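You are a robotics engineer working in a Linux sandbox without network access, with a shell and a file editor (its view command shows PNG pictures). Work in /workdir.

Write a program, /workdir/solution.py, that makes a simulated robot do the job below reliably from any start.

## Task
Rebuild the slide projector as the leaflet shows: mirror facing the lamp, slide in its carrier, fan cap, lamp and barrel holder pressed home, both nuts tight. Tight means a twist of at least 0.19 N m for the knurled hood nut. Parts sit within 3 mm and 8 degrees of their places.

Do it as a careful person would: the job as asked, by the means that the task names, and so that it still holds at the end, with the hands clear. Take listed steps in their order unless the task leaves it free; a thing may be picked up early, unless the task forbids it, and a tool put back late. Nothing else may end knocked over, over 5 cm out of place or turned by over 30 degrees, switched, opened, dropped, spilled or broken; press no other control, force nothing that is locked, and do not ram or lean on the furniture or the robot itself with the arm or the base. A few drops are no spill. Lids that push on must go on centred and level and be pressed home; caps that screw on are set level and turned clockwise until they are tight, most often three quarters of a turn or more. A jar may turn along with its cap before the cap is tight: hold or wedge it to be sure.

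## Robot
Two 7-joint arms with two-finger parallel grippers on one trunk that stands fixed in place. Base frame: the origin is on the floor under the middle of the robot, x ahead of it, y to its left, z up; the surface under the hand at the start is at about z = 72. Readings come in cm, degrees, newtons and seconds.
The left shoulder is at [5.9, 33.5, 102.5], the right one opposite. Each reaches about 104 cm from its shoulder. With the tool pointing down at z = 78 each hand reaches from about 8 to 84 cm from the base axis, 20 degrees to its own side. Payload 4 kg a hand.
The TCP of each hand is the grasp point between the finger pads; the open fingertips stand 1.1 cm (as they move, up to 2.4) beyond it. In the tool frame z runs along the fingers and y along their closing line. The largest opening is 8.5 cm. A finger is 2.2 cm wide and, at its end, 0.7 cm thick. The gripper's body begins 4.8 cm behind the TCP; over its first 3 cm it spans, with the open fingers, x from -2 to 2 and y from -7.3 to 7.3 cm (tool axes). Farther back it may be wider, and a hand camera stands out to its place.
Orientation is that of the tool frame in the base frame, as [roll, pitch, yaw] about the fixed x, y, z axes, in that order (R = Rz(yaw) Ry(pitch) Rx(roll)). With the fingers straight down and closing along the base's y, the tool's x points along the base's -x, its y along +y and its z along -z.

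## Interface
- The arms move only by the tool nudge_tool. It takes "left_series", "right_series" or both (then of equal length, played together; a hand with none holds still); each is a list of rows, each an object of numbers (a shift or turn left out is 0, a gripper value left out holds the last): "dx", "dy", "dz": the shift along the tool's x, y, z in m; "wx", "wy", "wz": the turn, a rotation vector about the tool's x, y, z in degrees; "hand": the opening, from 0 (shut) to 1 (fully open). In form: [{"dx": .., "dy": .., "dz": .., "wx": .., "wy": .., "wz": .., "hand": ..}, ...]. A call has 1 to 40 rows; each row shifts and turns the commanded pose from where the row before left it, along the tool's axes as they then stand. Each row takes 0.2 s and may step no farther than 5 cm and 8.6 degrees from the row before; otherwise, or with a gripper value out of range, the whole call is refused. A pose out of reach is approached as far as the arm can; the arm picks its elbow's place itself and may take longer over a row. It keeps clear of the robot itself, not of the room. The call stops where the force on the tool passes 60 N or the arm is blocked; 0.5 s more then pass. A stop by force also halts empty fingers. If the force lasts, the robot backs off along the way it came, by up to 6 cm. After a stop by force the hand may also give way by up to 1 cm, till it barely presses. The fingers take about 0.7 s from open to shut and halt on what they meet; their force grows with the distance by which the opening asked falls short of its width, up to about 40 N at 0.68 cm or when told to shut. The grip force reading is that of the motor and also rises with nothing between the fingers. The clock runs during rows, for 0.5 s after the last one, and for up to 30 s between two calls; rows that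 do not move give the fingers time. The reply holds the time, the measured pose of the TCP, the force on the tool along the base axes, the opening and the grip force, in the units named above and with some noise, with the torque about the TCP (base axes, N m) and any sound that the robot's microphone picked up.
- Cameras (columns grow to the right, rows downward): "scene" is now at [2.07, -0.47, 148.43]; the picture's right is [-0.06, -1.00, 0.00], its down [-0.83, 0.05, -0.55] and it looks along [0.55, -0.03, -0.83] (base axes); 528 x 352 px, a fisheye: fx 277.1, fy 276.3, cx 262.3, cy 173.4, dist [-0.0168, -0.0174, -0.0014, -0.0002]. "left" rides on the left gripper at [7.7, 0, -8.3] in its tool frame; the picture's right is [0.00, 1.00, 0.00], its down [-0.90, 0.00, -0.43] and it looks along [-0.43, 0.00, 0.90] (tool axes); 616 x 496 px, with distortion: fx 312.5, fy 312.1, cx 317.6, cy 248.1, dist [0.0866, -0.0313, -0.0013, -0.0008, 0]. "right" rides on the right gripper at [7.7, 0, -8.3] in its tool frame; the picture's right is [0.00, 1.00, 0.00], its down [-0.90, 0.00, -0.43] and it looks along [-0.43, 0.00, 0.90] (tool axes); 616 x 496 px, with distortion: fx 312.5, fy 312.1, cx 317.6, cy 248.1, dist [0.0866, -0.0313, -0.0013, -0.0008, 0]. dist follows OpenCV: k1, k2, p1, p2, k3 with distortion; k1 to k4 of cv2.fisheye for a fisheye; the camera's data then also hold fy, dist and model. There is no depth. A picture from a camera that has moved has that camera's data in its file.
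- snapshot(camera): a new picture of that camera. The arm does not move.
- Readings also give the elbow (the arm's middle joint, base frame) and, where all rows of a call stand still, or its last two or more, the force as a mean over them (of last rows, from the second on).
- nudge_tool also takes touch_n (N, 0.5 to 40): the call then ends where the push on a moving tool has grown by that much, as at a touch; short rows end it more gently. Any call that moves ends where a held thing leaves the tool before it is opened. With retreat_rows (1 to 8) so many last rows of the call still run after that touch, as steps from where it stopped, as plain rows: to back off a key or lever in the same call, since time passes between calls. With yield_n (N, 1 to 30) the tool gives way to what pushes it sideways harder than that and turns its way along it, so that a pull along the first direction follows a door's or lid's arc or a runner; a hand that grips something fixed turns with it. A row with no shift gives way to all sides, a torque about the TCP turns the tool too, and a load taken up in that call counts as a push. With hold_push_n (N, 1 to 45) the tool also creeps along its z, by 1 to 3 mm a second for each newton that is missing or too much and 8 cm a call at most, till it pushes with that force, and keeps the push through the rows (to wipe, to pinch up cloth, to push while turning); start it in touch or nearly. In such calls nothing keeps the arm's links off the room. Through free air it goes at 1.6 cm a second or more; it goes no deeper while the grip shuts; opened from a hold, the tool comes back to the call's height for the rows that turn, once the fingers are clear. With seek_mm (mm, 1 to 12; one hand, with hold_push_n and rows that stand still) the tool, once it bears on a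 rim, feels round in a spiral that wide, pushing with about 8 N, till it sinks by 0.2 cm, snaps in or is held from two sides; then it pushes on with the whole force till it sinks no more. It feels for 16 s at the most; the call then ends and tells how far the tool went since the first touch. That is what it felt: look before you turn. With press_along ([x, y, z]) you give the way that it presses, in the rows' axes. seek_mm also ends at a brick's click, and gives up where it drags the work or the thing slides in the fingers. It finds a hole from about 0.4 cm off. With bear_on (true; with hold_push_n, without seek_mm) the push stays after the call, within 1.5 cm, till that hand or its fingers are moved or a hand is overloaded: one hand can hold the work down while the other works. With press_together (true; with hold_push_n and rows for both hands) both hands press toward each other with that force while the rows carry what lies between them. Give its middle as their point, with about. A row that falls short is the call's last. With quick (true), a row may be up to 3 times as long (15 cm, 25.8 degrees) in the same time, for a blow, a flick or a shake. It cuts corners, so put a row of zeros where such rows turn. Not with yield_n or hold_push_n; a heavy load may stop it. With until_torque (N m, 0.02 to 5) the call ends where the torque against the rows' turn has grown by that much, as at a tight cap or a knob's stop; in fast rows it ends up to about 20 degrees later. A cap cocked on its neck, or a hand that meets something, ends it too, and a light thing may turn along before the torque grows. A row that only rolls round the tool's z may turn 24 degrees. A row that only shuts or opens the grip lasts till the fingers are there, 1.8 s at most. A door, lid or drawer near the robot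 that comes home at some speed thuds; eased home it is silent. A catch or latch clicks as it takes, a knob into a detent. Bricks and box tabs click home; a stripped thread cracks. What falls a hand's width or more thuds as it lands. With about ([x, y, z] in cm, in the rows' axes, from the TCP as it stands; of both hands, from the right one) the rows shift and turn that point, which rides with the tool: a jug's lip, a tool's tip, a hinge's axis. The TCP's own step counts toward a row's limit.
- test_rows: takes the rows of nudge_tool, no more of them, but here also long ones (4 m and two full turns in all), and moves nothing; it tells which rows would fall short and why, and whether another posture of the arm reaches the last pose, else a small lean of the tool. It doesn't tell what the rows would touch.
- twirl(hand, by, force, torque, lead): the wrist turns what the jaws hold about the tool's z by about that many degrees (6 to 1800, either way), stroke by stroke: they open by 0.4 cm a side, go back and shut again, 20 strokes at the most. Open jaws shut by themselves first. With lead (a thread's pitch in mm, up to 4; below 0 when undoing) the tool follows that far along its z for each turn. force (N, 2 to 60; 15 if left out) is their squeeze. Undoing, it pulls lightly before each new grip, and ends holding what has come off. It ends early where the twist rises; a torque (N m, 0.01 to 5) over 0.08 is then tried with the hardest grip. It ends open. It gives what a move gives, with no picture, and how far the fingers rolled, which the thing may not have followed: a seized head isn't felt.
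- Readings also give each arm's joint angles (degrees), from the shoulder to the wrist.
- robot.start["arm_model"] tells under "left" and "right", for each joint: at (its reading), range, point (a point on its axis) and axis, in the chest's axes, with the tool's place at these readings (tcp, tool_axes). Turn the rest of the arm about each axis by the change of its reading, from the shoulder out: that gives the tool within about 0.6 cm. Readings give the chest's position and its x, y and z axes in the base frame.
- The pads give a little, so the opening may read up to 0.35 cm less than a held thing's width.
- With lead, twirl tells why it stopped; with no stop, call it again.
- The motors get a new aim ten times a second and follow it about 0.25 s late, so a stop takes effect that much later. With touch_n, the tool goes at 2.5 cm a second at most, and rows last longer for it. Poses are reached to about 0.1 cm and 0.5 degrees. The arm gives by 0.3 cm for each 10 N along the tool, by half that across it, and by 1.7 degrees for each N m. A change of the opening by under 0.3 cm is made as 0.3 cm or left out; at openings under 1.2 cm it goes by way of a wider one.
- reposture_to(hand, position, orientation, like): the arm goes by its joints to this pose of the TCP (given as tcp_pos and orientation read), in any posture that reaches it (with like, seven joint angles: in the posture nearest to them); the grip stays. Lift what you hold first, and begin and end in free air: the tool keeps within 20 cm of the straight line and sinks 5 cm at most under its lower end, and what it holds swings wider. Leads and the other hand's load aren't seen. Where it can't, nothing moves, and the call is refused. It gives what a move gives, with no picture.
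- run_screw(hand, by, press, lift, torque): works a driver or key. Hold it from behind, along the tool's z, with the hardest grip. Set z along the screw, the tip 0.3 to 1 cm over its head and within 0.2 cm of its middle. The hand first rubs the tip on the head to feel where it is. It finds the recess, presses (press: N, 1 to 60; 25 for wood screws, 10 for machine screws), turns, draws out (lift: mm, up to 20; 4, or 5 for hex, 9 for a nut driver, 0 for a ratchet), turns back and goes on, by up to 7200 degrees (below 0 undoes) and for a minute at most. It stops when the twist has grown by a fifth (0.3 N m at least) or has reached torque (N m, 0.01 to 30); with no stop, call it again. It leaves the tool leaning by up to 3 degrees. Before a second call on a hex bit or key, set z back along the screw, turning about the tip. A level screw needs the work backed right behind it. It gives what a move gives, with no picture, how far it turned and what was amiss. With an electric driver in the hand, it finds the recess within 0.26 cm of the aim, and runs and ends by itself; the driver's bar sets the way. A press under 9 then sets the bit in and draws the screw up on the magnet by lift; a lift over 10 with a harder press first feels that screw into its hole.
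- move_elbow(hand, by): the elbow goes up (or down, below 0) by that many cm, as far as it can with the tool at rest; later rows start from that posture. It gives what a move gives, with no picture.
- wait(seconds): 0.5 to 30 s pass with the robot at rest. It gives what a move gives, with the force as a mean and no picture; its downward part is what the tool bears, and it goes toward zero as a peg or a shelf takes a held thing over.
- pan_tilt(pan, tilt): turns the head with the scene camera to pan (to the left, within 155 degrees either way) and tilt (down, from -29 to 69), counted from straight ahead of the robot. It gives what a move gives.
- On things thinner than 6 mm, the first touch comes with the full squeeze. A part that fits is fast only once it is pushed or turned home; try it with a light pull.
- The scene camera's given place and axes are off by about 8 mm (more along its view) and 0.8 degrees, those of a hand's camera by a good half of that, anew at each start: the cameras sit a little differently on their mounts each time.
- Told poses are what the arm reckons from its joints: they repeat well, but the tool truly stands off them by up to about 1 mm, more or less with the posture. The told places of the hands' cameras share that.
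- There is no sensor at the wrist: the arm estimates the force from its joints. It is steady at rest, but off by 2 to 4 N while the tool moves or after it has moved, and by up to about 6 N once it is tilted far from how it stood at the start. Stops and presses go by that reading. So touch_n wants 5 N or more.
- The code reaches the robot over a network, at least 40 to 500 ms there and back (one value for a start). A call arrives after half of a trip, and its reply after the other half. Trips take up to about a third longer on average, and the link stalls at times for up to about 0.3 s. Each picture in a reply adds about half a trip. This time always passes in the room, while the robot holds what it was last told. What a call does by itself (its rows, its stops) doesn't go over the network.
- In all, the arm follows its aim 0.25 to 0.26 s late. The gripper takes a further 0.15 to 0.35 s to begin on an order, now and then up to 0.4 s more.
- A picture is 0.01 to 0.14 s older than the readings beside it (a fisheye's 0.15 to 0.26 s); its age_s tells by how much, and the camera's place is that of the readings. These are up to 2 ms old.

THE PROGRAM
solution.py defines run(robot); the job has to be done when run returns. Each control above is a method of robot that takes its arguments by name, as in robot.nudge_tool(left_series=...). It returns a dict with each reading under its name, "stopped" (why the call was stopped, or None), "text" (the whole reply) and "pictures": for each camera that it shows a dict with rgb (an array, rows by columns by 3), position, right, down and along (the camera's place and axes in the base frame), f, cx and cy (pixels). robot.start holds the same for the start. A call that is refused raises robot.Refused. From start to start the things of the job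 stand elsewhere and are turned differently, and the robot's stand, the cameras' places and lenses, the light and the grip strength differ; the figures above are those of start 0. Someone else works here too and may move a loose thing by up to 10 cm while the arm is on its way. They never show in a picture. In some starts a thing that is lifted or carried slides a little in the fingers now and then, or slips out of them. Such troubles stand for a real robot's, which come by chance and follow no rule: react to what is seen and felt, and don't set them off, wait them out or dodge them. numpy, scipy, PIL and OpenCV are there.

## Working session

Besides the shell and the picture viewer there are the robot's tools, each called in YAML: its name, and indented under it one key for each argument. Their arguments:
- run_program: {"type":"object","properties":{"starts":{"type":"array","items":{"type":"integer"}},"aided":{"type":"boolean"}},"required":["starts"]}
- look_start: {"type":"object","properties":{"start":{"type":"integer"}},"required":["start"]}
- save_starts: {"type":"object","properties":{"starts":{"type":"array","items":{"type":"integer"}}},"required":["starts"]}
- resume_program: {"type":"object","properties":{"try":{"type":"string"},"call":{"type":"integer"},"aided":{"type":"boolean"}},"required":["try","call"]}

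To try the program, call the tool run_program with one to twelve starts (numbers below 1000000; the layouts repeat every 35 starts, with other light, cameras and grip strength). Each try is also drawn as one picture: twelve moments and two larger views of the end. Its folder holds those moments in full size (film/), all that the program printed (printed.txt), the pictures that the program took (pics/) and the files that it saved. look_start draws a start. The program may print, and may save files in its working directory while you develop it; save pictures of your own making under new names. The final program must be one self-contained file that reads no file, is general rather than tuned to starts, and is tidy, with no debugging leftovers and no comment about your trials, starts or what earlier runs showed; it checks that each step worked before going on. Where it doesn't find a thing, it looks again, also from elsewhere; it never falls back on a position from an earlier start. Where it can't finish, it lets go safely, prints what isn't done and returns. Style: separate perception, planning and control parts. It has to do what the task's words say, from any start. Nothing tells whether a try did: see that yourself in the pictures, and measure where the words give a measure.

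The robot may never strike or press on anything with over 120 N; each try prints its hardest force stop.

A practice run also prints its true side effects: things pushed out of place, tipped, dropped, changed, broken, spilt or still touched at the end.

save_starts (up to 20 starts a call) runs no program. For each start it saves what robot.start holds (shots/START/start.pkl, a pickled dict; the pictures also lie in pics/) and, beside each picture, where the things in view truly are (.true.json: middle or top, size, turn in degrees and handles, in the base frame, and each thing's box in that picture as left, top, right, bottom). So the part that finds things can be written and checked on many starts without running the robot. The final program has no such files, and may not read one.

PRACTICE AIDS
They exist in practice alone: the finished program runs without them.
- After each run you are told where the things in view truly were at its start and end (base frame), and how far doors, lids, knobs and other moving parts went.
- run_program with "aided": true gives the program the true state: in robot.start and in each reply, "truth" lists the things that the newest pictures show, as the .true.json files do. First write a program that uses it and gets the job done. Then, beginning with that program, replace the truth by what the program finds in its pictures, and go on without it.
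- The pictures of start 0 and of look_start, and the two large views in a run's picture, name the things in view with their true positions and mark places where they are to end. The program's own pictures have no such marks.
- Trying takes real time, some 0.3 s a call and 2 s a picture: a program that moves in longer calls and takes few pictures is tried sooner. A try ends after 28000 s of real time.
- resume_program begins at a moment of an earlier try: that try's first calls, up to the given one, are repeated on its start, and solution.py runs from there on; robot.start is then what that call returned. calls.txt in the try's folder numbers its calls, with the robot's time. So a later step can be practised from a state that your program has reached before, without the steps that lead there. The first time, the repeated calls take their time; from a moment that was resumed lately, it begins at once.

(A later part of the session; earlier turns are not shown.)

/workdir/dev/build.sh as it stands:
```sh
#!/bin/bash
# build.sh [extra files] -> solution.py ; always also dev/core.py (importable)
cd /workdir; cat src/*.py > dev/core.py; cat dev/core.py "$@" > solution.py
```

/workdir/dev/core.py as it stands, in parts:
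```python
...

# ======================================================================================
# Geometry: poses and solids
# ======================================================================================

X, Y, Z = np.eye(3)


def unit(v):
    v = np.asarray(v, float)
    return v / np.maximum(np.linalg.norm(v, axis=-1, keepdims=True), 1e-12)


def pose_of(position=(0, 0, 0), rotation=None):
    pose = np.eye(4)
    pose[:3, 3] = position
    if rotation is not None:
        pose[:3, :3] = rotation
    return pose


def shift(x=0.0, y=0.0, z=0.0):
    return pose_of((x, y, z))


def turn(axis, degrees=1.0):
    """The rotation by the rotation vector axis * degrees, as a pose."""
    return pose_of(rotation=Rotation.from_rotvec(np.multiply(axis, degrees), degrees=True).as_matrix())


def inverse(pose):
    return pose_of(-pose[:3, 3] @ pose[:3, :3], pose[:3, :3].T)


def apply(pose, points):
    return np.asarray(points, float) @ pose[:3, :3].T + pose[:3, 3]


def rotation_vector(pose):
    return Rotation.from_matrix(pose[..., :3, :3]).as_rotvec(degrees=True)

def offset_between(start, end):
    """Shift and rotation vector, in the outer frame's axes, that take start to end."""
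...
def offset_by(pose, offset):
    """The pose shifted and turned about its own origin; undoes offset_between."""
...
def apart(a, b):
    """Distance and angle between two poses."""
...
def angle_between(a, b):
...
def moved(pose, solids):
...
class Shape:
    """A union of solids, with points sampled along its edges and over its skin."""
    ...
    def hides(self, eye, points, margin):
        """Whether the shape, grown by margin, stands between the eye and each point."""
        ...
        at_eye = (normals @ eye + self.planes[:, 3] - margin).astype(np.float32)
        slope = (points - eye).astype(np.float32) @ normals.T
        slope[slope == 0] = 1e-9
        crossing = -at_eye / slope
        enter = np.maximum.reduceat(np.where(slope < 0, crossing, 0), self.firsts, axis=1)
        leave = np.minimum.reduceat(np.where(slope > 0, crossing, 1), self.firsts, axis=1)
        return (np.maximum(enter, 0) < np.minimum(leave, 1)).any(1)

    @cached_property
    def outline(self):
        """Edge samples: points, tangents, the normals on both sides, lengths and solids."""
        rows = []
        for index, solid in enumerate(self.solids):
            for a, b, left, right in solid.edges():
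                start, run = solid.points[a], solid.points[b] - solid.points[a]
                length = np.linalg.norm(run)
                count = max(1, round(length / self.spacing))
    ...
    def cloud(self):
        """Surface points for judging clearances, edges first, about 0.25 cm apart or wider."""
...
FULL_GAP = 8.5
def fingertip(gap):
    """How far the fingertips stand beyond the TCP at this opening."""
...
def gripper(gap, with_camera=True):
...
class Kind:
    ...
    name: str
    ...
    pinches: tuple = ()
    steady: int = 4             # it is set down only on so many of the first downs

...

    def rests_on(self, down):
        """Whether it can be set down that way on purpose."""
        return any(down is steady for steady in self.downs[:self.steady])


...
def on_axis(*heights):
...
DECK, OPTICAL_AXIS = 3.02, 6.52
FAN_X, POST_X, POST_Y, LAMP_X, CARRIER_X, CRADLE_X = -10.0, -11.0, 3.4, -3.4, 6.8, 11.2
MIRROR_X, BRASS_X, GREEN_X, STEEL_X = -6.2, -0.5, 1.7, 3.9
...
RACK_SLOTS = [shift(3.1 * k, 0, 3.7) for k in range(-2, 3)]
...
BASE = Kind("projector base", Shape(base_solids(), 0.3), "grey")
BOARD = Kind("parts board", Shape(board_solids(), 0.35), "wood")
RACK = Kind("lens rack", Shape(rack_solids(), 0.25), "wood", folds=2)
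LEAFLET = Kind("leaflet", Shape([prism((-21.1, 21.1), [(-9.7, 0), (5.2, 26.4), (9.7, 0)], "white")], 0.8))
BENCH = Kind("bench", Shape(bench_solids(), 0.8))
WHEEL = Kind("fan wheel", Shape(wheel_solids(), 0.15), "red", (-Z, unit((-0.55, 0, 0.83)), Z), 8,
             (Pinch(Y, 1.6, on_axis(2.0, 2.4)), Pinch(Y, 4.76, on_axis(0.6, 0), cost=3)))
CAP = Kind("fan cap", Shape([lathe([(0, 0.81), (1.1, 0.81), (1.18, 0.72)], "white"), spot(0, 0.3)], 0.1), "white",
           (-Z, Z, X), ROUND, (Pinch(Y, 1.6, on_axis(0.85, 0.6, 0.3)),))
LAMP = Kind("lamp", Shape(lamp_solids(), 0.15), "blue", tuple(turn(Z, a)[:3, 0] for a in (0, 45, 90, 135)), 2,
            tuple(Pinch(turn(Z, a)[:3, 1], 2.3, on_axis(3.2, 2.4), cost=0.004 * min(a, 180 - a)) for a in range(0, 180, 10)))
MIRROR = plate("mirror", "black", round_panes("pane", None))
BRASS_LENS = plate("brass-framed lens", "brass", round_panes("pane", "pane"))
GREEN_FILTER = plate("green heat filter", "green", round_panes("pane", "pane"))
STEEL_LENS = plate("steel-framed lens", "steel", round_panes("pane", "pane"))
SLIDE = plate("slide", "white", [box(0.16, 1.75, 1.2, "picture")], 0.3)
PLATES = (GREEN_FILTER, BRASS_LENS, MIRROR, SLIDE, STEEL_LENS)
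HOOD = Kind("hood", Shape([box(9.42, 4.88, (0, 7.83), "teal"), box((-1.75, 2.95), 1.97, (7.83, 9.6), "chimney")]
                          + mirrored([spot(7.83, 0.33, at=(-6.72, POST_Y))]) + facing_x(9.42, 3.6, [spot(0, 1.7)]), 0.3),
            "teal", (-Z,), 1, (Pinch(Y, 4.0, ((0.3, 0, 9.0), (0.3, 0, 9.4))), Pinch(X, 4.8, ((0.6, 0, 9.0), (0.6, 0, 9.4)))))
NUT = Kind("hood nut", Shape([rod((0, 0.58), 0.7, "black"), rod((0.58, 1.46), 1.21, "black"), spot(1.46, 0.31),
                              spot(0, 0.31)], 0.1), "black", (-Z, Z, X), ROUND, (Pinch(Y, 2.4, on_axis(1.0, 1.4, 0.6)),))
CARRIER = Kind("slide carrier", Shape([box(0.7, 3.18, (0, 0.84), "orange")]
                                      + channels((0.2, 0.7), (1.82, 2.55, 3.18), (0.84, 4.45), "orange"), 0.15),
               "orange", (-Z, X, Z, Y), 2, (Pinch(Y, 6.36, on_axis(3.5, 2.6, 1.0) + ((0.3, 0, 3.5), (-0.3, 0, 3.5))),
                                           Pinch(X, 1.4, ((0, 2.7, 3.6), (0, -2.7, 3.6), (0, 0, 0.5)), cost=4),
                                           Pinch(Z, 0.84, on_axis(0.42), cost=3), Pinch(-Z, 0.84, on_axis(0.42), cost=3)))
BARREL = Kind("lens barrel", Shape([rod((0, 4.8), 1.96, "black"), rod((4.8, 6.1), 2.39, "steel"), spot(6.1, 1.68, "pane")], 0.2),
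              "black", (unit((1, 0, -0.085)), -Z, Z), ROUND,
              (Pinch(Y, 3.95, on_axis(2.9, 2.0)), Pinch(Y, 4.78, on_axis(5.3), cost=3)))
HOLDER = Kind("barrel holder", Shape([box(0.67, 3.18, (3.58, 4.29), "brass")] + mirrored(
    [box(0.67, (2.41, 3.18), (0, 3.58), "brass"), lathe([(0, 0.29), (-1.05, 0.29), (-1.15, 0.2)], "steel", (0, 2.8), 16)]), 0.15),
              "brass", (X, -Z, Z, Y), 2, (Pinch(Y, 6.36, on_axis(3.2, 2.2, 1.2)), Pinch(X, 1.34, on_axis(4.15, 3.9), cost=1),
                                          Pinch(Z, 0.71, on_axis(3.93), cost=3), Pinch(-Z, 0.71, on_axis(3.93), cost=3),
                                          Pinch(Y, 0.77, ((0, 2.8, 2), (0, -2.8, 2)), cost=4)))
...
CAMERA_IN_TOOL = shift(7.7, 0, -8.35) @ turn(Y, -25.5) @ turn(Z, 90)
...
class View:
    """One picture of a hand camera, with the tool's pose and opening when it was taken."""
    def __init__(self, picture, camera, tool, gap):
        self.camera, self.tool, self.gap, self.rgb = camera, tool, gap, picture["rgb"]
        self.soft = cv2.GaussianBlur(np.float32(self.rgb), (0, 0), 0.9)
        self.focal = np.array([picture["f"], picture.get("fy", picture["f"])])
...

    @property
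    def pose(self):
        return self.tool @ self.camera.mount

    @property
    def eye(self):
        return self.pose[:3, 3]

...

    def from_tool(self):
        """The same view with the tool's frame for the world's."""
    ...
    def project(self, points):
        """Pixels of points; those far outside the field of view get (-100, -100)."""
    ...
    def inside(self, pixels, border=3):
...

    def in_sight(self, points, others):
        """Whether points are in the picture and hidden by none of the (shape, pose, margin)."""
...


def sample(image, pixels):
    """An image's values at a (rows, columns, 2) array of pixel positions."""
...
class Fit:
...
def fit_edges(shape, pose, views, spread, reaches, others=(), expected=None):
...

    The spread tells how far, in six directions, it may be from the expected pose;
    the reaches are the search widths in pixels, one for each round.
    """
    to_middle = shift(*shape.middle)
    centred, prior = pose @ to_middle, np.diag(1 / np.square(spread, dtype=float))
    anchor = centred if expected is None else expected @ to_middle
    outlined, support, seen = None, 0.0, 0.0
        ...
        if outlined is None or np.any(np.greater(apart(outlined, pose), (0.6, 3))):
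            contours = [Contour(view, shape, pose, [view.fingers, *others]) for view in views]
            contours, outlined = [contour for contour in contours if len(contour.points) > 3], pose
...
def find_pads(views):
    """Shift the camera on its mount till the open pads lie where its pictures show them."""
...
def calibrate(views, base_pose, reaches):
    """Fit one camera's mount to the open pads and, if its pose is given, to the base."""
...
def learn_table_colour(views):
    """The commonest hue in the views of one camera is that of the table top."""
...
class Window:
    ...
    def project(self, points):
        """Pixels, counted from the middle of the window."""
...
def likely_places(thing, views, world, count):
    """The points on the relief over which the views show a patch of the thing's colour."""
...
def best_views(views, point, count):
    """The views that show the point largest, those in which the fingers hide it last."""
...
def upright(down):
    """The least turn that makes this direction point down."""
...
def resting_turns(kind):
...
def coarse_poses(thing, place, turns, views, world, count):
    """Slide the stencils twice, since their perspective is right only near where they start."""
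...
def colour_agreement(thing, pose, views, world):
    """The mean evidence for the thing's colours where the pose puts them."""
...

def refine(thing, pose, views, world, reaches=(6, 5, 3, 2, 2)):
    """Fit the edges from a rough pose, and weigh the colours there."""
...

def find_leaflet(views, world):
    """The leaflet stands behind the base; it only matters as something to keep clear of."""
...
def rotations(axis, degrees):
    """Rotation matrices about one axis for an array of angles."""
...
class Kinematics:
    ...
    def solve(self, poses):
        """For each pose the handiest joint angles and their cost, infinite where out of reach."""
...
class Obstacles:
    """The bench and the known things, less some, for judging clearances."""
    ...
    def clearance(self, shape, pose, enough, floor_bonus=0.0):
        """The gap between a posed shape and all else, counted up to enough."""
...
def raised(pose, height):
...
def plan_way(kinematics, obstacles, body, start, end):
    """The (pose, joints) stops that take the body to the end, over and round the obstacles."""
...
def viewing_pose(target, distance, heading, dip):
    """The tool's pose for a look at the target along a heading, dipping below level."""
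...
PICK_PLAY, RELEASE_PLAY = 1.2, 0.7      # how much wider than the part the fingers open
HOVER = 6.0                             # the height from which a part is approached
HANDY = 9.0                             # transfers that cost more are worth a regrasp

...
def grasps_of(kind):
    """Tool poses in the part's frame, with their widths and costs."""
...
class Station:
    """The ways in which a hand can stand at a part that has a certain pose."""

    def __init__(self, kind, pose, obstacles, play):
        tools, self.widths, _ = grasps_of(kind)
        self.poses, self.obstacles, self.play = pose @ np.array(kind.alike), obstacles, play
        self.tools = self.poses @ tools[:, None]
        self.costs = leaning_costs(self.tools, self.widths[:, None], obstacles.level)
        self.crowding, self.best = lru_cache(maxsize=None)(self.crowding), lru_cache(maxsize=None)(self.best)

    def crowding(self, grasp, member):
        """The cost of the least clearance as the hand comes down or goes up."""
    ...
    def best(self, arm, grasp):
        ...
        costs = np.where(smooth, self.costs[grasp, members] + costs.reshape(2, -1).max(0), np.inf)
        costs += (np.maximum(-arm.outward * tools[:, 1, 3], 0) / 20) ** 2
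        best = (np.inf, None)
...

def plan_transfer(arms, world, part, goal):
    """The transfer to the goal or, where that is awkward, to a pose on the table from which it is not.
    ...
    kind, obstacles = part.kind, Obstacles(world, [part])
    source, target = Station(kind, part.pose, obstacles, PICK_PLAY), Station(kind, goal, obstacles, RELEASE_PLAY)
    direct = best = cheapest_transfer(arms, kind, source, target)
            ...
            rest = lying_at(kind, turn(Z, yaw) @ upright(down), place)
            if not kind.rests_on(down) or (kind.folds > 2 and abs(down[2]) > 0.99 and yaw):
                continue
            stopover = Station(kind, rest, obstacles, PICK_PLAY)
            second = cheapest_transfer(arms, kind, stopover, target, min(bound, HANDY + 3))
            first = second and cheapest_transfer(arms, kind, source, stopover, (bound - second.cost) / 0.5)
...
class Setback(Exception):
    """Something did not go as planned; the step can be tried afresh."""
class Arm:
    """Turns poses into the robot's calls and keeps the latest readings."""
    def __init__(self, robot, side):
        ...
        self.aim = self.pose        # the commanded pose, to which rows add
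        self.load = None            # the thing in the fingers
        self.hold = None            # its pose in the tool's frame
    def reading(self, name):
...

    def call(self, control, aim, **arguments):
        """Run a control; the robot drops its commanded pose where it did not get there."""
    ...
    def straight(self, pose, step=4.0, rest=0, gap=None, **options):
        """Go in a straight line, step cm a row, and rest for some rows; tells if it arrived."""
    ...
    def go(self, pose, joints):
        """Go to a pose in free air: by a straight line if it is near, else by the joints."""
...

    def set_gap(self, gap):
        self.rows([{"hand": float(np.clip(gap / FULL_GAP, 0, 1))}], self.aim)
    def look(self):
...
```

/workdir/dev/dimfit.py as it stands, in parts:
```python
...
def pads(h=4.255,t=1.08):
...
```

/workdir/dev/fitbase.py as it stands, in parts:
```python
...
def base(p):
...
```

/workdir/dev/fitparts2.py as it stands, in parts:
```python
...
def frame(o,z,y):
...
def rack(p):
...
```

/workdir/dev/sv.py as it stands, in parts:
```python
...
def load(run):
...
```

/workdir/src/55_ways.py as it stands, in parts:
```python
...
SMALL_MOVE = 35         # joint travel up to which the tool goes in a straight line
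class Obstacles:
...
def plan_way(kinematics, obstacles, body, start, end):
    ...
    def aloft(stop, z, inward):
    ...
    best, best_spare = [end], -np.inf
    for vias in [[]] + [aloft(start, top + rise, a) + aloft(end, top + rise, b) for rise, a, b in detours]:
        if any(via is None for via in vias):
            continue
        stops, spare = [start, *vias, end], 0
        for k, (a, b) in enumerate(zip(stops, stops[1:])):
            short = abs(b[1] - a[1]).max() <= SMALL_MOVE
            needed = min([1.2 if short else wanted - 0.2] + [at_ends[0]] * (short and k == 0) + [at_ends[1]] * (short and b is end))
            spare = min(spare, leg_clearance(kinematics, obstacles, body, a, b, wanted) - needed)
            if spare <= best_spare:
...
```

```bash
cd /workdir && python3 - <<'E'
p='src/45_world.py'
open(p,'w').write('''

# ======================================================================================
# Perception: what is believed about the bench
# ======================================================================================

@dataclass(eq=False)
class Thing:
    """One thing on the bench; it has no pose while it is unseen or in a hand."""
    kind: Kind
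    pose: np.ndarray = None
    carrier: object = None      # the base or the rack, if it sits in one of them

    @property
    def middle(self):
        return apply(self.pose, self.kind.shape.middle)


class World:
    def __init__(self):
        self.level = 72.0
        self.bench, self.leaflet, self.base, self.board, self.rack = map(Thing, (BENCH, LEAFLET, BASE, BOARD, RACK))
        self.parts = [Thing(kind) for kind in (HOOD, *PLATES, WHEEL, CARRIER, HOLDER, LAMP, BARREL, CAP, NUT, NUT)]

    def known(self, without=()):
        return [thing for thing in (self.leaflet, self.base, self.board, self.rack, *self.parts)
                if thing.pose is not None and thing not in without]

    def screens(self, without=()):
        """The known things, as they hide others."""
        return [(thing.kind.shape, thing.pose, -0.03) for thing in self.known(without)]

    def move(self, thing, pose):
        """Note a thing's new pose, and that of the parts that sit in it."""
        for part in self.known():
            if part.carrier is thing:
                part.pose = pose @ inverse(thing.pose) @ part.pose
        thing.pose = pose
''')
p='src/30_edges.py';s=open(p).read()
s=s.replace('''    The spread tells how far, in six directions, it may be from the expected pose;
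    the reaches are the search widths in pixels, one for each round.
''','''    The spread tells how far it may be from the expected pose: six numbers, or rows of six
    for as many ways to be off. The reaches are the search widths in pixels, one for each round.
''').replace('''    to_middle = shift(*shape.middle)
    centred, prior = pose @ to_middle, np.diag(1 / np.square(spread, dtype=float))
''','''    to_middle, ways = shift(*shape.middle), np.diag(spread) if np.ndim(spread) == 1 else spread
    centred, prior = pose @ to_middle, np.linalg.inv(ways.T @ ways)
''')
open(p,'w').write(s)

p='src/40_search.py';s=open(p).read()
a=s.index('def refine(');b=s.index('def find_leaflet')
s=s[:a]+'''def refine(thing, pose, views, world, spread=None):
    """Fit the edges from a rough pose, and weigh the colours there."""
    if not views:
        return Fit(pose, 0.0, 0.0)
    tilt = min(12, 40 / thing.kind.shape.radius ** 1.5)
    pixel = min(np.linalg.norm(view.eye - pose[:3, 3]) / view.focal[0] for view in views)
    reaches = np.geomspace(np.clip(0.6 / pixel, 6, 10), 2, 6)
    fit = fit_edges(thing.kind.shape, pose, views, spread or (1, 1, 0.5, tilt, tilt, 10), reaches, world.screens([thing]))
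    fit.colours = colour_agreement(thing, fit.pose, views, world)
    return fit


def best_of(fits):
    return max(fits, key=lambda fit: fit.merit, default=Fit(None, 0.0, 0.0))


def fit_near(thing, place, views, world):
    """The best fit of the thing as it rests near a place."""
    views = best_views(views, place + Z, 3)
    poses = coarse_poses(thing, place, resting_turns(thing.kind), views, world, 6) if views else []
    return best_of(refine(thing, pose, views, world) for pose in poses)


def search(thing, views, world, refuted=()):
    """The best fit of the thing anywhere in the views but at the refuted places."""
    places = [place for place in likely_places(thing, views, world, 4 + len(refuted))
              if all(np.linalg.norm(place[:2] - other[:2]) > 2.5 for other in refuted)]
    fits = [fit_near(thing, place, views, world) for place in places[:4]]
    return best_of(fits)


def search_rack(plate, views, world):
    """The best fit of a plate in the free slots of the rack."""
    taken = [thing.pose[:3, 3] for thing in world.known([plate])]
    slots = [world.rack.pose @ slot for slot in RACK_SLOTS]
    slots = [slot for slot in slots if all(np.linalg.norm(slot[:3, 3] - other) > 1 for other in taken)]
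    return best_of(refine(plate, slot, best_views(views, slot[:3, 3], 3), world, (0.2, 0.2, 0.1, 1, 2, 2)) for slot in slots)


def mirror_facing(mirror, views, world):
    """Above zero where the pane, brighter than its frame, is on the side where it is believed to be."""
    circle = rotations(X, np.arange(0, 360, 12)) @ Y
    votes = 0.0
    for view in views:
        facing = unit(view.eye - mirror.middle) @ mirror.pose[:3, 0]
        levels = []
        for radius in (1.5, 2.25):
            points = apply(mirror.pose, radius * circle + 0.35 * np.sign(facing) * X)
            points = points[view.in_sight(points, [view.fingers, *world.screens([mirror])])]
            if len(points) > 5:
                levels.append(np.median(sample(view.soft, view.project(points)[None]).max(-1)) + 5)
        if len(levels) == 2 and abs(facing) > 0.2:
            votes += facing * np.clip(abs(np.log(levels[0] / levels[1])) - 0.25, -0.25, 0.25)
    return votes


def settled(kind, pose):
    """The pose without the slight tilt by which it may differ from one of rest."""
    down = -pose[2, :3]
    rests = [np.r_[np.hypot(*d[:2]) * unit(down[:2]), d[2]] for d in kind.downs] if kind.rolls else [*np.eye(3), *-np.eye(3)]
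    rest = min(rests, key=lambda d: angle_between(d, down))
    if angle_between(rest, down) > 3 + 6 / kind.shape.radius:
        return pose
    middle = shift(*apply(pose, kind.shape.middle))
    return middle @ upright(pose[:3, :3] @ rest) @ inverse(middle) @ pose


def fit_in_hand(part, hold, view, world):
    """The part's pose in the tool's frame; it may have slid between the pads."""
    shape, seen_from_tool = part.kind.shape, view.from_tool()
    ways = np.diag((0.25, 0.06, 0.25, 1, 5 if shape.radius > 2 else 2, 1))
    if part.kind.rolls:
        ways = np.vstack([ways, np.r_[0, 0, 0, 8 * hold[:3, 2]]])

    def fit_from(start, reaches):
        fit = fit_edges(shape, start, [seen_from_tool], ways, reaches)
        fit.colours = colour_agreement(part, view.tool @ fit.pose, [view], world)
        return fit

    fit = fit_from(hold, (8, 6, 4, 3, 2, 2))
    if fit.support < 0.6:
        slid = best_of(fit_from(shift(x, 0, z) @ turn(Y, pitch) @ hold, (10, 7, 5, 3, 2, 2))
                       for x, z, pitch in product((-0.5, 0, 0.5), (-0.4, 0, 0.5, 1), (-12, 0, 12)))
        if slid.support > fit.support + 0.08:
            return slid
    return fit


'''+s[b:]
open(p,'w').write(s)

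p='src/20_shapes.py';s=open(p).read()
a=s.index('    steady: int');b=s.index('    @cached_property\n    def alike')
s=s[:a]+'    rolls: bool = False         # it is round about its z, or nearly\n\n'+s[b:]
a=s.index('\n    def rests_on');b=s.index('\n\nROUND')
s=s[:a]+s[b:]
s=s.replace("cost=3)))\nCAP","cost=3)), True)\nCAP").replace("on_axis(0.85, 0.6, 0.3)),))","on_axis(0.85, 0.6, 0.3)),), True)").replace("for a in range(0, 180, 10)))","for a in range(0, 180, 10)), True)").replace("on_axis(1.0, 1.4, 0.6)),))","on_axis(1.2, 0.9)),), True)").replace("on_axis(5.3), cost=3)))","on_axis(5.3), cost=3)), True)")
open(p,'w').write(s)

p='src/60_grasps.py';s=open(p).read()
s=s.replace("HANDY = 9.0 ","HANDY = 11.0").replace("min(bound, HANDY + 3)","min(bound, HANDY)")
s=s.replace("if not kind.rests_on(down) or (kind.folds > 2 and abs(down[2]) > 0.99 and yaw):","if kind.folds > 2 and abs(down[2]) > 0.99 and yaw:")
s=s.replace('''    def __init__(self, kind, pose, obstacles, play):
        tools, self.widths, _ = grasps_of(kind)
''','''    def __init__(self, kind, pose, obstacles, play, coaxial=False):
        tools, self.widths, _ = grasps_of(kind)
''').replace('''obstacles.level)
        self.crowding''','''obstacles.level)
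        if coaxial:
            self.costs[(tools[:, 2, 2] > -0.999) | tools[:, :2, 3].round(2).any(1)] = np.inf
        self.crowding''')
s=s.replace("def plan_transfer(arms, world, part, goal):","def plan_transfer(arms, world, part, goal, coaxial):").replace("Station(kind, goal, obstacles, RELEASE_PLAY)","Station(kind, goal, obstacles, RELEASE_PLAY, coaxial)")
s=s.replace("        costs += (np.maximum(-arm.outward * tools[:, 1, 3], 0) / 20) ** 2","        costs += (np.maximum(-arm.outward * tools[:, 1, 3], 0) / 20) ** 2 + 0.3 * arm.parked")
open(p,'w').write(s)

p='src/55_ways.py';s=open(p).read()
s+='''

def handiest(arm, poses, extra_costs, accept):
    """The accepted pose that is cheapest to reach and to stand at, or None."""
    joints, costs = arm.kinematics.solve(poses)
    costs = costs + extra_costs + abs(joints - arm.joints).max(1) / 120
    return next((poses[k] for k in costs.argsort() if np.isfinite(costs[k]) and accept(poses[k])), None)


def plan_look(arm, world, thing, earlier, distance):
    """A pose for a clear, close look at the thing from another side than the earlier views."""
    obstacles, screens = Obstacles(world), world.screens([thing])
    points = apply(thing.pose, thing.kind.shape.cloud[::len(thing.kind.shape.cloud) // 24])
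    poses, costs = [], []
    for heading, dip, farther in product(range(0, 360, 30), (55, 70, 85, 105), (0, 6)):
        poses.append(viewing_pose(thing.middle, distance + farther, heading, dip))
        eye = apply(poses[-1], CAMERA_IN_TOOL[:3, 3])
        novelty = min([40] + [angle_between(eye - thing.middle, view.eye - thing.middle) for view in earlier])
        costs.append(((40 - novelty) / 12) ** 2 + ((dip - 65) / 30) ** 2 + farther / 6 + 6 * hidden(eye, points, screens).mean())
    return handiest(arm, np.array(poses), np.array(costs), lambda pose: obstacles.clearance(gripper(FULL_GAP), pose, 2.5) >= 2.5)
'''
open(p,'w').write(s)

p='src/30_edges.py';s=open(p).read()
a=s.index('    def in_sight(');b=s.index('def sample(')
s=s[:a]+'''    def in_sight(self, points, screens):
        seen = self.inside(self.project(points))
        seen[seen] = ~hidden(self.eye, points[seen], screens)
        return seen


def hidden(eye, points, screens):
    """Whether any of the (shape, pose, margin) stands between the eye and each point."""
    covered = np.zeros(len(points), bool)
    for shape, pose, margin in screens:
        index = np.flatnonzero(~covered)
        start, ends = apply(inverse(pose), eye), apply(inverse(pose), points[index])
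        run = ends - start
        nearest = np.clip(run @ (shape.middle - start) / (run * run).sum(1), 0, 1)
        near = np.linalg.norm(start + nearest[:, None] * run - shape.middle, axis=1) < shape.radius + 0.3
        if near.any():
            covered[index[near]] = shape.hides(start, ends[near], margin)
    return covered


'''+s[b:]
open(p,'w').write(s)

p='src/70_arm.py';s=open(p).read()
s=s.replace('''        self.load = None ''','''        self.parked = False
        self.load = None ''')
s=s.replace('''    def call(self''','''    @property
    def body(self):
        """The hand and what it holds, in the tool's frame."""
        hand = gripper(self.gap)
        return Shape(hand.solids + moved(self.hold, self.load.kind.shape.solids), 1.0) if self.load else hand

    def call(self''')
s=s.replace('''    def set_gap(''','''    def corrected(self, pose, meant):
        """The aim for a pose, allowing for how far the arm now stands off the pose it was meant to reach."""
        return offset_by(pose, offset_between(meant, self.aim) + offset_between(self.pose, meant))

    def set_gap(''')
open(p,'w').write(s)
E
cat > src/75_rig.py <<'E'


# ======================================================================================
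# Control: moving about and looking
# ======================================================================================

LIKELY, SURE = 0.27, 0.4        # the merits from which a fit is worth a closer look, and is believed
SURVEY = [(40, 37, 80), (70, 37, 97), (70, 12, 97), (40, 12, 80)]       # x, y outward and dip of the views
SECOND_SURVEY = [(42, 5, 70), (66, 3, 85), (80, 12, 105), (78, 32, 100), (58, 42, 75), (42, 26, 90)]


class Rig:
    """Both arms, one at work and one parked, and what their cameras have found."""

    def __init__(self, robot):
        self.arms = [Arm(robot, "left"), Arm(robot, "right")]
        self.world = World()

    def use(self, arm):
        for other in self.arms:
            if other is not arm:
                self.park(other)
        arm.parked = False
        return arm

    def park(self, arm):
        if not arm.parked:
            self.travel(arm, shift(36, arm.outward * 50, 102) @ turn(X, 180))
            arm.parked = True

    def arm_for(self, point):
        """The arm on that side; near the middle, the one that is at work."""
        return self.use(max(self.arms, key=lambda arm: arm.outward * point[1] - 14 * arm.parked))

    def travel(self, arm, pose):
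        joints, costs = arm.kinematics.solve(pose)
        way = plan_way(arm.kinematics, Obstacles(self.world), arm.body, (arm.pose, arm.joints), (pose, joints[0]))
        if way is None or not np.isfinite(costs[0]):
            raise Setback("there is no clear way")
        for stop in way:
            if not arm.go(*stop) and (arm.stopped or apart(arm.pose, stop[0])[0] > 1):
                raise Setback(f"the {arm.side} arm stopped on its way")

    def survey(self, arm, stations):
        views = []
        self.use(arm)
        for x, y, dip in stations:
            try:
                self.travel(arm, viewing_pose((x, arm.outward * y, self.world.level), 38, 180, dip))
                views.append(arm.look())
            except Setback as setback:
                print(f"One view is left out: {setback}.")
        return views

    def look_at(self, arm, thing, count, distance=None):
        """Close views of a thing from different sides."""
        views = []
        if arm.gap < FULL_GAP - 0.2:
            arm.set_gap(FULL_GAP)
        for _ in range(count):
            pose = plan_look(arm, self.world, thing, views, distance or 17 + 0.7 * thing.kind.shape.radius)
            if pose is None:
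                raise Setback(f"there is no place to look at the {thing.kind.name} from")
            self.travel(arm, pose)
            views.append(arm.look())
        return views

    def get_bearings(self):
        """Look over the bench, calibrate both cameras on the base and find all the things."""
        world, views = self.world, []
        for stations in (SURVEY, SECOND_SURVEY):
            for arm in self.arms:
                own = self.survey(arm, stations)
                learn_table_colour(own)
                find_pads(own)
                views += own
            fit = search(world.base, views, world)
            if fit.merit > SURE:
                break
        else:
            raise Setback("the projector base is not to be seen")
        world.base.pose = world.bench.pose = fit.pose
        world.leaflet.pose = find_leaflet(views, world)
        self.spot(world.parts[0], views)
        for arm in self.arms[::-1]:
            world.base.pose = calibrate(self.look_at(self.use(arm), world.base, 3, 26), world.base.pose, (6, 4, 3, 2, 2))
        world.level = world.base.pose[2, 3]
        world.base.pose = world.bench.pose = settled(BASE, world.base.pose)
        for thing in (world.board, world.rack, *world.parts):
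            self.spot(thing, views)

    def spot(self, thing, views, refuted=()):
        """Search the views for a thing and note where it seems to be."""
        world = self.world
        thing.pose = thing.carrier = None
        if thing.kind in PLATES and world.rack.pose is not None:
            fit = search_rack(thing, views, world)
            if fit.merit > LIKELY:
                thing.pose, thing.carrier = fit.pose, world.rack
                return
        fit = search(thing, views, world, refuted)
        thing.pose = fit.pose if fit.merit > LIKELY else None

    def locate(self, part):
        """Find a part and measure its pose from nearby."""
        world, refuted, surveys = self.world, [], [SURVEY, SECOND_SURVEY]
        while len(refuted) < 5 and (part.pose is not None or surveys):
            if part.pose is None:
                stations = surveys.pop(0)
                self.spot(part, [view for arm in sorted(self.arms, key=lambda arm: arm.parked)
                                 for view in self.survey(arm, stations)], refuted)
                continue
            views = self.look_at(self.arm_for(part.middle), part, 2)
            fit = refine(part, part.pose, views, world)
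            if part.carrier is None:
                foot = np.r_[part.middle[:2], apply(part.pose, part.kind.shape.corners)[:, 2].min()]
                fit = best_of([fit, fit_near(part, foot, views, world)])
            if fit.merit > SURE:
                part.pose = settled(part.kind, fit.pose)
                return views
            refuted.append(part.middle)
            self.spot(part, views)
        raise Setback(f"the {part.kind.name} is not to be found")
E
cat > src/80_hands.py <<'E'


# ======================================================================================
# Control: picking, seating, pressing and screwing
# ======================================================================================

TOUCH = 7           # the force at which a descent ends


def come_down(arm, pose, height):
    """Sink to a pose from some height above it, taking out the arm's offset on the way."""
    meant = raised(pose, height)
    arm.straight(meant, step=2.5, touch_n=12)
    for share in (0.5, 0):
        if arm.stopped:
            return False
        aim, meant = arm.corrected(raised(pose, height * share), meant), raised(pose, height * share)
        arm.straight(aim, step=0.4, touch_n=TOUCH)
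    return not arm.stopped


def rise(arm, height):
    arm.straight(raised(arm.aim, height), step=1.5)


def check_grip(arm, width):
    if abs(arm.gap - width + 0.1) > 0.5:
        raise Setback(f"the {arm.load.kind.name} is not in the fingers")


def pick(rig, part, transfer):
    arm, world, grasp = rig.use(transfer.arm), rig.world, inverse(transfer.hold)
    rig.travel(arm, raised(transfer.start @ grasp, HOVER))
    fit = refine(part, transfer.start, [arm.look()], world, (0.3, 0.3, 0.08, 1, 1, 3))
    if fit.merit < LIKELY or apart(fit.pose, transfer.start)[0] > 0.6:
        raise Setback(f"the {part.kind.name} is no longer where it was")
    tool = settled(part.kind, fit.pose) @ grasp
    arm.set_gap(transfer.width + PICK_PLAY)
    if not come_down(arm, tool, 1.2) and arm.pose[2, 3] > tool[2, 3] + 0.25:
        raise Setback(f"the fingers met something above the {part.kind.name}")
    arm.set_gap(0)
    arm.load, arm.hold = part, transfer.hold @ shift()
    check_grip(arm, transfer.width)
    part.pose = part.carrier = None
    rise(arm, headroom(arm, world, arm.aim))
    watch_load(arm, world, transfer.width)


def headroom(arm, world, tool):
    """How far above this pose the hand and its load are well clear of everything."""
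    obstacles, body = Obstacles(world), arm.body
    return next((h for h in np.arange(4, 14, 0.5) if obstacles.clearance(body, raised(tool, h), 2.5) >= 2.5), 14)


def watch_load(arm, world, width):
    """Look at the held part and note how it sits in the fingers now."""
    view = arm.look()
    check_grip(arm, width)
    fit = fit_in_hand(arm.load, arm.hold, view, world)
    if fit.support > 0.35:
        arm.hold = fit.pose
    return view


def sight_base(arm, world, views):
    """Fit the base in the views of the very arm that is about to work on it."""
    screens = world.screens([world.base])
    for view in views:
        view.load = [(arm.load.kind.shape, view.tool @ arm.hold, 0.05)]
    fit = fit_edges(BASE.shape, world.base.pose, views, (0.3, 0.3, 0.1, 0.05, 0.05, 0.5), (6, 4, 3, 2, 2), screens)
    if fit.support < 0.35:
        raise Setback("the base is no longer where it was")
    world.move(world.base, fit.pose)


def let_go(arm, world, width):
    part, arm.load = arm.load, None
    part.pose = arm.pose @ arm.hold
    arm.set_gap(width + RELEASE_PLAY)
    rise(arm, HOVER)


def set_down(rig, transfer):
    """Put the held part on the table."""
    arm, world = transfer.arm, rig.world
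    rig.travel(arm, raised(transfer.goal @ inverse(arm.hold), 4))
    watch_load(arm, world, transfer.width)
    arm.straight(raised(transfer.goal @ inverse(arm.hold), 0.8), step=1.5, touch_n=12)
    if not arm.stopped:
        arm.straight(raised(arm.aim, -1.2), step=0.2, touch_n=5)
    let_go(arm, world, transfer.width)


def push_down(arm, force, rows, **options):
    return arm.rows([{}] * rows, None, hold_push_n=force, press_along=(-arm.pose[2, :3]).tolist(), **options)


def insert(rig, transfer, step):
    """Lower the held part into its seat and let go of it there."""
    arm, world, part = transfer.arm, rig.world, transfer.arm.load
    seat = inverse(world.base.pose) @ transfer.goal

    def seated_tool():
        return world.base.pose @ seat @ inverse(arm.hold)

    def shortfall():
        return apply(arm.pose @ arm.hold, part.kind.shape.middle)[2] - apply(world.base.pose @ seat, part.kind.shape.middle)[2]

    height = max(headroom(arm, world, seated_tool()), step.depth + 4)
    rig.travel(arm, raised(seated_tool(), height))
    views = [watch_load(arm, world, transfer.width)]
    sight_base(arm, world, views)
    arm.straight(raised(seated_tool(), height - 0.5))
    if not arm.straight(raised(seated_tool(), step.depth + 1.5), step=1.5, touch_n=12) and arm.stopped:
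        raise Setback(f"the {part.kind.name} met something above its seat")
    views.append(watch_load(arm, world, transfer.width))
    sight_base(arm, world, views)
    if come_down(arm, raised(seated_tool(), step.depth + 0.25), 0.7):
        arm.straight(raised(arm.aim, -step.depth - 0.6), step=0.2, touch_n=TOUCH)
    if shortfall() > step.slack:
        push_down(arm, 12, 10, seek_mm=3)
    if shortfall() > step.slack:
        raise Setback(f"the {part.kind.name} does not go in")
    if step.finish == "screw":
        tighten(arm)
    let_go(arm, world, transfer.width)
    part.carrier = world.base


def tighten(arm):
    for _ in range(3):
        arm.call("twirl", None, hand=arm.side, by=1440, force=15, torque=0.3, lead=1.0)
        if arm.stopped:
            break


def press_home(rig, part, force):
    """Press on the part's top with the shut fingertips; tells how high that top then stands."""
    arm, world = rig.arm_for(part.middle), rig.world
    top = apply(part.pose, (0, 0, part.kind.shape.corners[:, 2].max()))
    obstacles = Obstacles(world, [part])
    poses = np.array([shift(*top) @ turn(Z, yaw) @ turn(X, 180) @ shift(z=-fingertip(0)) for yaw in range(0, 360, 15)])
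    tool = handiest(arm, poses, 0, lambda pose: obstacles.clearance(gripper(0), raised(pose, -0.2), 0.3) >= 0.3)
    if tool is None:
        raise Setback(f"there is no room to press on the {part.kind.name}")
    arm.set_gap(0)
    rig.travel(arm, raised(tool, 4))
    if come_down(arm, raised(tool, 0.5), 1.0):
        arm.straight(raised(arm.aim, -1.5), step=0.2, touch_n=TOUCH)
    push_down(arm, force, 12)
    height = arm.pose[2, 3] - fingertip(0)
    rise(arm, HOVER + 2)
    return height
E
cat > src/90_job.py <<'E'


# ======================================================================================
# The job
# ======================================================================================

@dataclass(frozen=True, eq=False)
class Step:
    kind: Kind
    seat: np.ndarray        # the part's pose in the frame of the base
    depth: float            # how far above its seat it meets its guides
    slack: float = 0.25     # how far above its seat it may stop before it is let go
    finish: str = None


STEPS = (Step(WHEEL, shift(FAN_X, 0, 4.1), 3.4),
         Step(CAP, shift(FAN_X, 0, 6.48), 1.0, 0.75, "press"),
         Step(LAMP, shift(LAMP_X, 0, 4.31), 1.0, 0.75, "press"),
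         Step(MIRROR, shift(MIRROR_X, 0, OPTICAL_AXIS), 2.0),
         Step(BRASS_LENS, shift(BRASS_X, 0, OPTICAL_AXIS), 2.0),
         Step(GREEN_FILTER, shift(GREEN_X, 0, OPTICAL_AXIS), 2.0),
         Step(STEEL_LENS, shift(STEEL_X, 0, OPTICAL_AXIS), 2.0),
         Step(HOOD, shift(-4.28, 0, DECK), 1.3),
         Step(NUT, shift(POST_X, POST_Y, 10.85), 1.0, 0.95, "screw"),
         Step(NUT, shift(POST_X, -POST_Y, 10.85), 1.0, 0.95, "screw"),
         Step(CARRIER, shift(CARRIER_X, 0, DECK), 2.2),
         Step(SLIDE, shift(CARRIER_X, 0, 6.4), 3.8),
         Step(BARREL, shift(8.62, 0, OPTICAL_AXIS) @ turn(Y, 90), 1.3),
         Step(HOLDER, shift(CRADLE_X, 0, 4.99), 1.2, 0.85, "press"))


def misfit(part, goal):
    """The distance and the angle by which a part is off its goal."""
    middle = part.kind.shape.middle
    if part.kind.folds > 2:
        angle = angle_between(part.pose[:3, 2], goal[:3, 2])
    else:
        angle = min(apart(part.pose @ alike, goal)[1] for alike in part.kind.alike)
    return np.linalg.norm(part.middle - apply(goal, middle)), angle


def recover(rig):
    """Leave the hands empty and clear after a setback."""
    for arm in rig.arms:
        if arm.load is not None:
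            let_go(arm, rig.world, max(arm.gap, 1))
        elif not arm.parked:
            rise(arm, 4)


def fit_part(rig, part, step):
    """Look at the part and do the next thing it needs; tells whether it is done."""
    world = rig.world
    views = rig.locate(part)
    if part.kind is MIRROR and mirror_facing(part, views, world) < 0:
        for plate in world.known():
            if plate is part or plate.carrier is part.carrier is world.rack:
                plate.pose = plate.pose @ turn(Z, 180)
    goal = world.base.pose @ step.seat
    distance, angle = misfit(part, goal)
    if distance < 0.3 and angle < 7:
        part.pose, part.carrier = goal, world.base
        return True
    transfer, final = plan_transfer(rig.arms, world, part, goal, step.finish == "screw")
    if transfer is None:
        raise Setback(f"there is no way to take hold of the {part.kind.name}")
    pick(rig, part, transfer)
    if not final:
        set_down(rig, transfer)
        return False
    insert(rig, transfer, step)
    if step.finish == "press":
        press_home(rig, part, 35)
        part.pose = world.base.pose @ step.seat
    return False


def run(robot):
    rig = Rig(robot)
    rig.get_bearings()
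    for step in STEPS:
        part = next(part for part in rig.world.parts if part.kind is step.kind and part.carrier is not rig.world.base)
        for _ in range(4):
            try:
                if fit_part(rig, part, step):
                    break
            except Setback as setback:
                print(f"{step.kind.name}: {setback}")
                recover(rig)
        else:
            print(f"Not done: {step.kind.name}")
            break
    for arm in rig.arms:
        rig.park(arm)
E
python3 - <<'E'
p='/workdir/src/30_edges.py';s=open(p).read()
s=s.replace('''        self.soft = cv2''','''        self.load = []      # what the hand holds, as screens
        self.soft = cv2''').replace("[view.fingers, *others]) for view in views]","[view.fingers, *view.load, *others]) for view in views]")
open(p,'w').write(s)
p='/workdir/src/40_search.py';s=open(p).read()
open(p,'w').write(s)
E
cat > dev/dbg.py <<'E'


# ---------------- dev only ----------------
import time as _time, pickle as _pickle, traceback as _tb
np.set_printoptions(suppress=True,linewidth=200,precision=2)
_LOG=open('log.txt','w',buffering=1);_S={'n':0,'t':0,'truth':{},'v':0,'t0':_time.time()}
def _log(*a): print('[%d %.0f]'%(_S['n'],_S['t']),*a,file=_LOG)
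def _p6(T): return np.r_[T[:3,3],rotation_vector(T)].round(2)
_call=Arm.call
def _logged_call(self,control,aim,**k):
    before=self.pose;r=_call(self,control,aim,**k);_S['n']+=1;_S['t']=self.reply['t']
    opts={a:b for a,b in k.items() if a not in('left_series','right_series','position','orientation','like','hand','press_along')}
    rows=k.get(self.side+'_series',[])
    if rows!=[{}] or opts: _log('   ',self.side[0],control[:6],len(rows),opts or '','d',(self.pose-before)[:3,3].round(2),'miss',None if aim is None else offset_between(aim,self.pose).round(2),'F',self.reading('contact_force'),'gap',self.gap,self.stopped or '',*['%s=%s'%(a,b) for a,b in self.reply.items() if a not in _S['keys']])
    if control=='twirl' or 'hold_push_n' in k: _log('      TEXT',[l for l in self.reply['text'].split('\n') if not l.startswith(('left_','right_','chest','head','t:'))])
    return r
Arm.call=_logged_call
def _look(self):
    self.rows([{}],self.aim);o=self.robot.snapshot(camera=self.side);_S['n']+=1;pic=o['pictures'][self.side]
    v=View(pic,self.camera,self.pose,self.gap);v.name=_S['n']
    cv2.imwrite('v%d.png'%v.name,pic['rgb'][...,::-1])
    _pickle.dump(dict(pic={k:x for k,x in pic.items() if k!='rgb'},side=self.side,tool=self.pose,gap=self.gap,truth=o.get('truth'),mount=self.camera.mount,table=self.camera.table_rgb,load=self.load and self.load.kind.name,hold=self.hold,level=_S['w'].level,
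        world=[(t.kind.name,t.pose) for t in [_S['w'].bench]+_S['w'].known()]),open('v%d.pkl'%v.name,'wb'))
    _S['truth']=o.get('truth') or [];return v
Arm.look=_look
_NAMES={'projector base':'projector base','lens rack':'lens rack','fan wheel':'fan wheel','fan cap':'fan cap','lamp':'projector lamp','mirror':'lamp mirror','slide':'colour slide','hood':'lamp hood','hood nut':'knurled hood nut','parts board':'projector parts board'}
def _terr(kind,pose):
    c=apply(pose,kind.shape.middle);L=[np.array(t['centre'])-c for t in _S['truth'] if t['name']==_NAMES.get(kind.name,kind.name)]
    return 'true-fit %s'%min(L,key=np.linalg.norm).round(2) if L else ''
def _f(f): return 'sup %.2f seen %d col %.2f m %.2f'%(f.support,f.seen,f.colours,f.merit)
def _wrap(name,after=None,before=None,owner=None):
    fn=getattr(owner,name) if owner else globals()[name]
    def w(*a,**k):
        if before: before(*a,**k)
        r=fn(*a,**k)
        if after: after(r,*a,**k)
        return r
    setattr(owner,name,w) if owner else globals().__setitem__(name,w)
def _ln(T): return 'lean %.0f cam %+.1f hd %.0f'%(angle_between(T[:3,2],-Z),T[2,0],np.degrees(np.arctan2(T[1,0],T[0,0])))
_wrap('search',lambda f,th,V,*a,**k:_log(' search',th.kind.name,_f(f),None if f.pose is None else _p6(f.pose)))
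_wrap('search_rack',lambda f,th,V,*a,**k:_log(' rack',th.kind.name,_f(f)))
_wrap('fit_in_hand',lambda f,p,h,v,w:_log('  hand v%d'%v.name,_f(f),offset_between(h,f.pose).round(2),_terr(p.kind,v.tool@f.pose)))
_wrap('mirror_facing',lambda r,*a:_log(' facing %.2f'%r))
_wrap('plan_transfer',lambda r,arms,w,p,*a:_log(' plan',r[1],r[0] and (r[0].arm.side,round(r[0].cost,1),r[0].width,_ln(r[0].start@inverse(r[0].hold)),_ln(r[0].goal@inverse(r[0].hold)))))
_wrap('misfit',lambda r,p,g:_log(' located',p.kind.name,_p6(p.pose),'off goal %.2f %.1f'%r,offset_between(g,p.pose)[:3].round(2) if r[0]<2 else '',_terr(p.kind,p.pose)))
_wrap('fit_part',before=lambda rig,p,s:_log('==',p.kind.name,'real %.0f'%(_time.time()-_S['t0'])))
for _n in('pick','insert','set_down','press_home','recover','let_go'): _wrap(_n,before=lambda *a,_n=_n:_log(' -',_n))
_wrap('press_home',lambda r,rig,p,f:_log('  top over base %.2f'%(r-rig.world.base.pose[2,3])))
_wrap('let_go',before=lambda arm,w,*a:_log('  part in base frame',_p6(inverse(w.base.pose)@arm.pose@arm.hold)))
_wrap('push_down',before=lambda arm,*a,**k:arm.load and _log('  part in base frame',_p6(inverse(_S['w'].base.pose)@arm.pose@arm.hold)))
_fe=fit_edges
def fit_edges(shape,pose,views,spread,*a,**k):
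    f=_fe(shape,pose,views,spread,*a,**k)
    if shape is BASE.shape and views[0].load: _log('  base',_f(f),offset_between(pose,f.pose).round(2))
    return f
_rf=refine
def refine(th,pose,views,w,spread=None):
    import sys
    f=_rf(th,pose,views,w,spread)
    if sys._getframe(1).f_code.co_name in('pick','locate'): _log('  refine',[v.name for v in views],_f(f),offset_between(pose,f.pose).round(2))
    return f
_wrap('fit_near',lambda f,th,pl,V,w:len(V)<3 and _log('  near',_f(f),None if f.pose is None else _p6(f.pose)))
_si=Setback.__init__
Setback.__init__=lambda s,*a:(_log('!! SETBACK',*a),_si(s,*a))[1]
_wrap('__init__',lambda r,rig,robot:_S.update(w=rig.world,keys=set(robot.start)),owner=Rig)
_run=run
def run(robot):
    try: _run(robot)
    except Exception: _log(_tb.format_exc());print(_tb.format_exc()[-600:])
    _log('END real %.0f'%(_time.time()-_S['t0']))
E
dev/build.sh dev/dbg.py; python3 -c "
import ast;ast.parse(open('/workdir/solution.py').read())"; wc -l src/*; which pyflakes; python3 -m pyflakes dev/core.py
```

```text
   21 src/00_head.py
  210 src/10_geometry.py
  220 src/20_shapes.py
  234 src/30_edges.py
  109 src/35_colours.py
  208 src/40_search.py
   38 src/45_world.py
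   83 src/50_kinematics.py
  109 src/55_ways.py
  151 src/60_grasps.py
   95 src/70_arm.py
  123 src/75_rig.py
  153 src/80_hands.py
   94 src/90_job.py
 1848 totalwhich: no pyflakes in (/usr/local/sbin:/usr/local/bin:/usr/sbin:/usr/bin:/sbin:/bin)
python3.13: No module named pyflakes
```

run_program:
  starts: [0]
  aided: true

```text
start 0: the program ran to its end; ended at 0 s after 0 calls; force stops 0; side effects: none; picture: runs/011_start0/film.png
truly, at the start (base frame, cm): lamp mirror middle [43.8, 28.8, 75.7], turned -107.0 degrees; brass-framed lens middle [41.1, 19.9, 75.7], turned -107.0 degrees; green heat filter middle [44.7, 31.7, 75.7], turned -107.0 degrees; steel-framed lens middle [42.0, 22.8, 75.7], turned -107.0 degrees; fan wheel middle [36.1, -10.6, 73.2], turned -65.0 degrees; slide carrier middle [68.8, -4.4, 74.3], turned -172.0 degrees; colour slide middle [42.9, 25.8, 75.7], turned -107.0 degrees; lens barrel middle [67.8, -11.8, 74.2], turned -144.0 degrees; lamp hood middle [75.1, 28.9, 76.9], turned 149.0 degrees; fan cap middle [45.2, -20.4, 72.6], turned -110.0 degrees; projector lamp middle [43.0, -25.0, 73.2], turned 151.0 degrees; barrel holder middle [56.6, -40.2, 73.3], turned -90.0 degrees; knurled hood nut middle [65.5, -30.9, 73.7], turned 98.0 degrees; knurled hood nut middle [59.4, -25.4, 73.7], turned -86.0 degrees; projector base middle [54.3, -3.3, 77.9], turned -90.0 degrees; lens rack middle [42.9, 25.8, 73.3], turned -107.0 degrees
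truly, at the end (base frame, cm): lamp mirror middle [43.8, 28.8, 75.7], turned -107.0 degrees; brass-framed lens middle [41.1, 19.9, 75.7], turned -107.0 degrees; green heat filter middle [44.7, 31.7, 75.7], turned -107.0 degrees; steel-framed lens middle [42.0, 22.8, 75.7], turned -107.0 degrees; fan wheel middle [36.1, -10.6, 73.2], turned -65.0 degrees; slide carrier middle [68.8, -4.4, 74.3], turned -172.0 degrees; colour slide middle [42.9, 25.8, 75.7], turned -107.0 degrees; lens barrel middle [67.8, -11.8, 74.2], turned -144.0 degrees; lamp hood middle [75.1, 28.9, 76.9], turned 149.0 degrees; fan cap middle [45.2, -20.4, 72.6], turned -110.0 degrees; projector lamp middle [43.0, -25.0, 73.2], turned 151.0 degrees; barrel holder middle [56.6, -40.2, 73.3], turned -90.0 degrees; knurled hood nut middle [65.5, -30.9, 73.7], turned 98.0 degrees; knurled hood nut middle [59.4, -25.4, 73.7], turned -86.0 degrees; projector base middle [54.3, -3.3, 77.9], turned -90.0 degrees; lens rack middle [42.9, 25.8, 73.3], turned -107.0 degrees
rm, shift(36, arm.outward * 50, 102) @ turn(X, 180))
    ~~~~~~~~~~~^^^^^^^^^^^^^^^^^^^^^^^^^^^^^^^^^^^^^^^^^^^^^^^^^^^^^^
  File "solution.py", line 1515, in travel
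    way = plan_way(arm.kinematics, Obstacles(self.world), arm.body, (arm.pose, arm.joints), (pose, joints[0]))
  File "solution.py", line 1198, in plan_way
    needed = min([1.2 if short else wanted - 0.2] + [at_ends[0]] * (short and k == 0) + [at_ends[1]] * (short and b is end))
                                                    ~~~~~~~~~~~~~^~~~~~~~~~~~~~~~~~~~
TypeError: can't multiply sequence by non-int of type 'numpy.bool'
```

```bash
cd /workdir && python3 - <<'E'
p='src/55_ways.py';s=open(p).read()
s=s.replace("""            short = abs(b[1] - a[1]).max() <= SMALL_MOVE
            needed = min([1.2 if short else wanted - 0.2] + [at_ends[0]] * (short and k == 0) + [at_ends[1]] * (short and b is end))
""","""            needed = wanted - 0.2
            if abs(b[1] - a[1]).max() <= SMALL_MOVE:
                needed = min(1.5, at_ends[0] if a is start else wanted, at_ends[1] if b is end else wanted)
""").replace("for k, (a, b) in enumerate(zip(stops, stops[1:])):","for a, b in zip(stops, stops[1:]):")
s=s.replace("""    for vias in [[]] + [aloft(start, top + rise, a) + aloft(end, top + rise, b) for rise, a, b in detours]:
""","""    for detour in [None, *detours]:
        vias = [] if detour is None else aloft(start, top + detour[0], detour[1]) + aloft(end, top + detour[0], detour[2])
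""")
open(p,'w').write(s)
E
dev/build.sh dev/dbg.py
```

```text
(no output)
```

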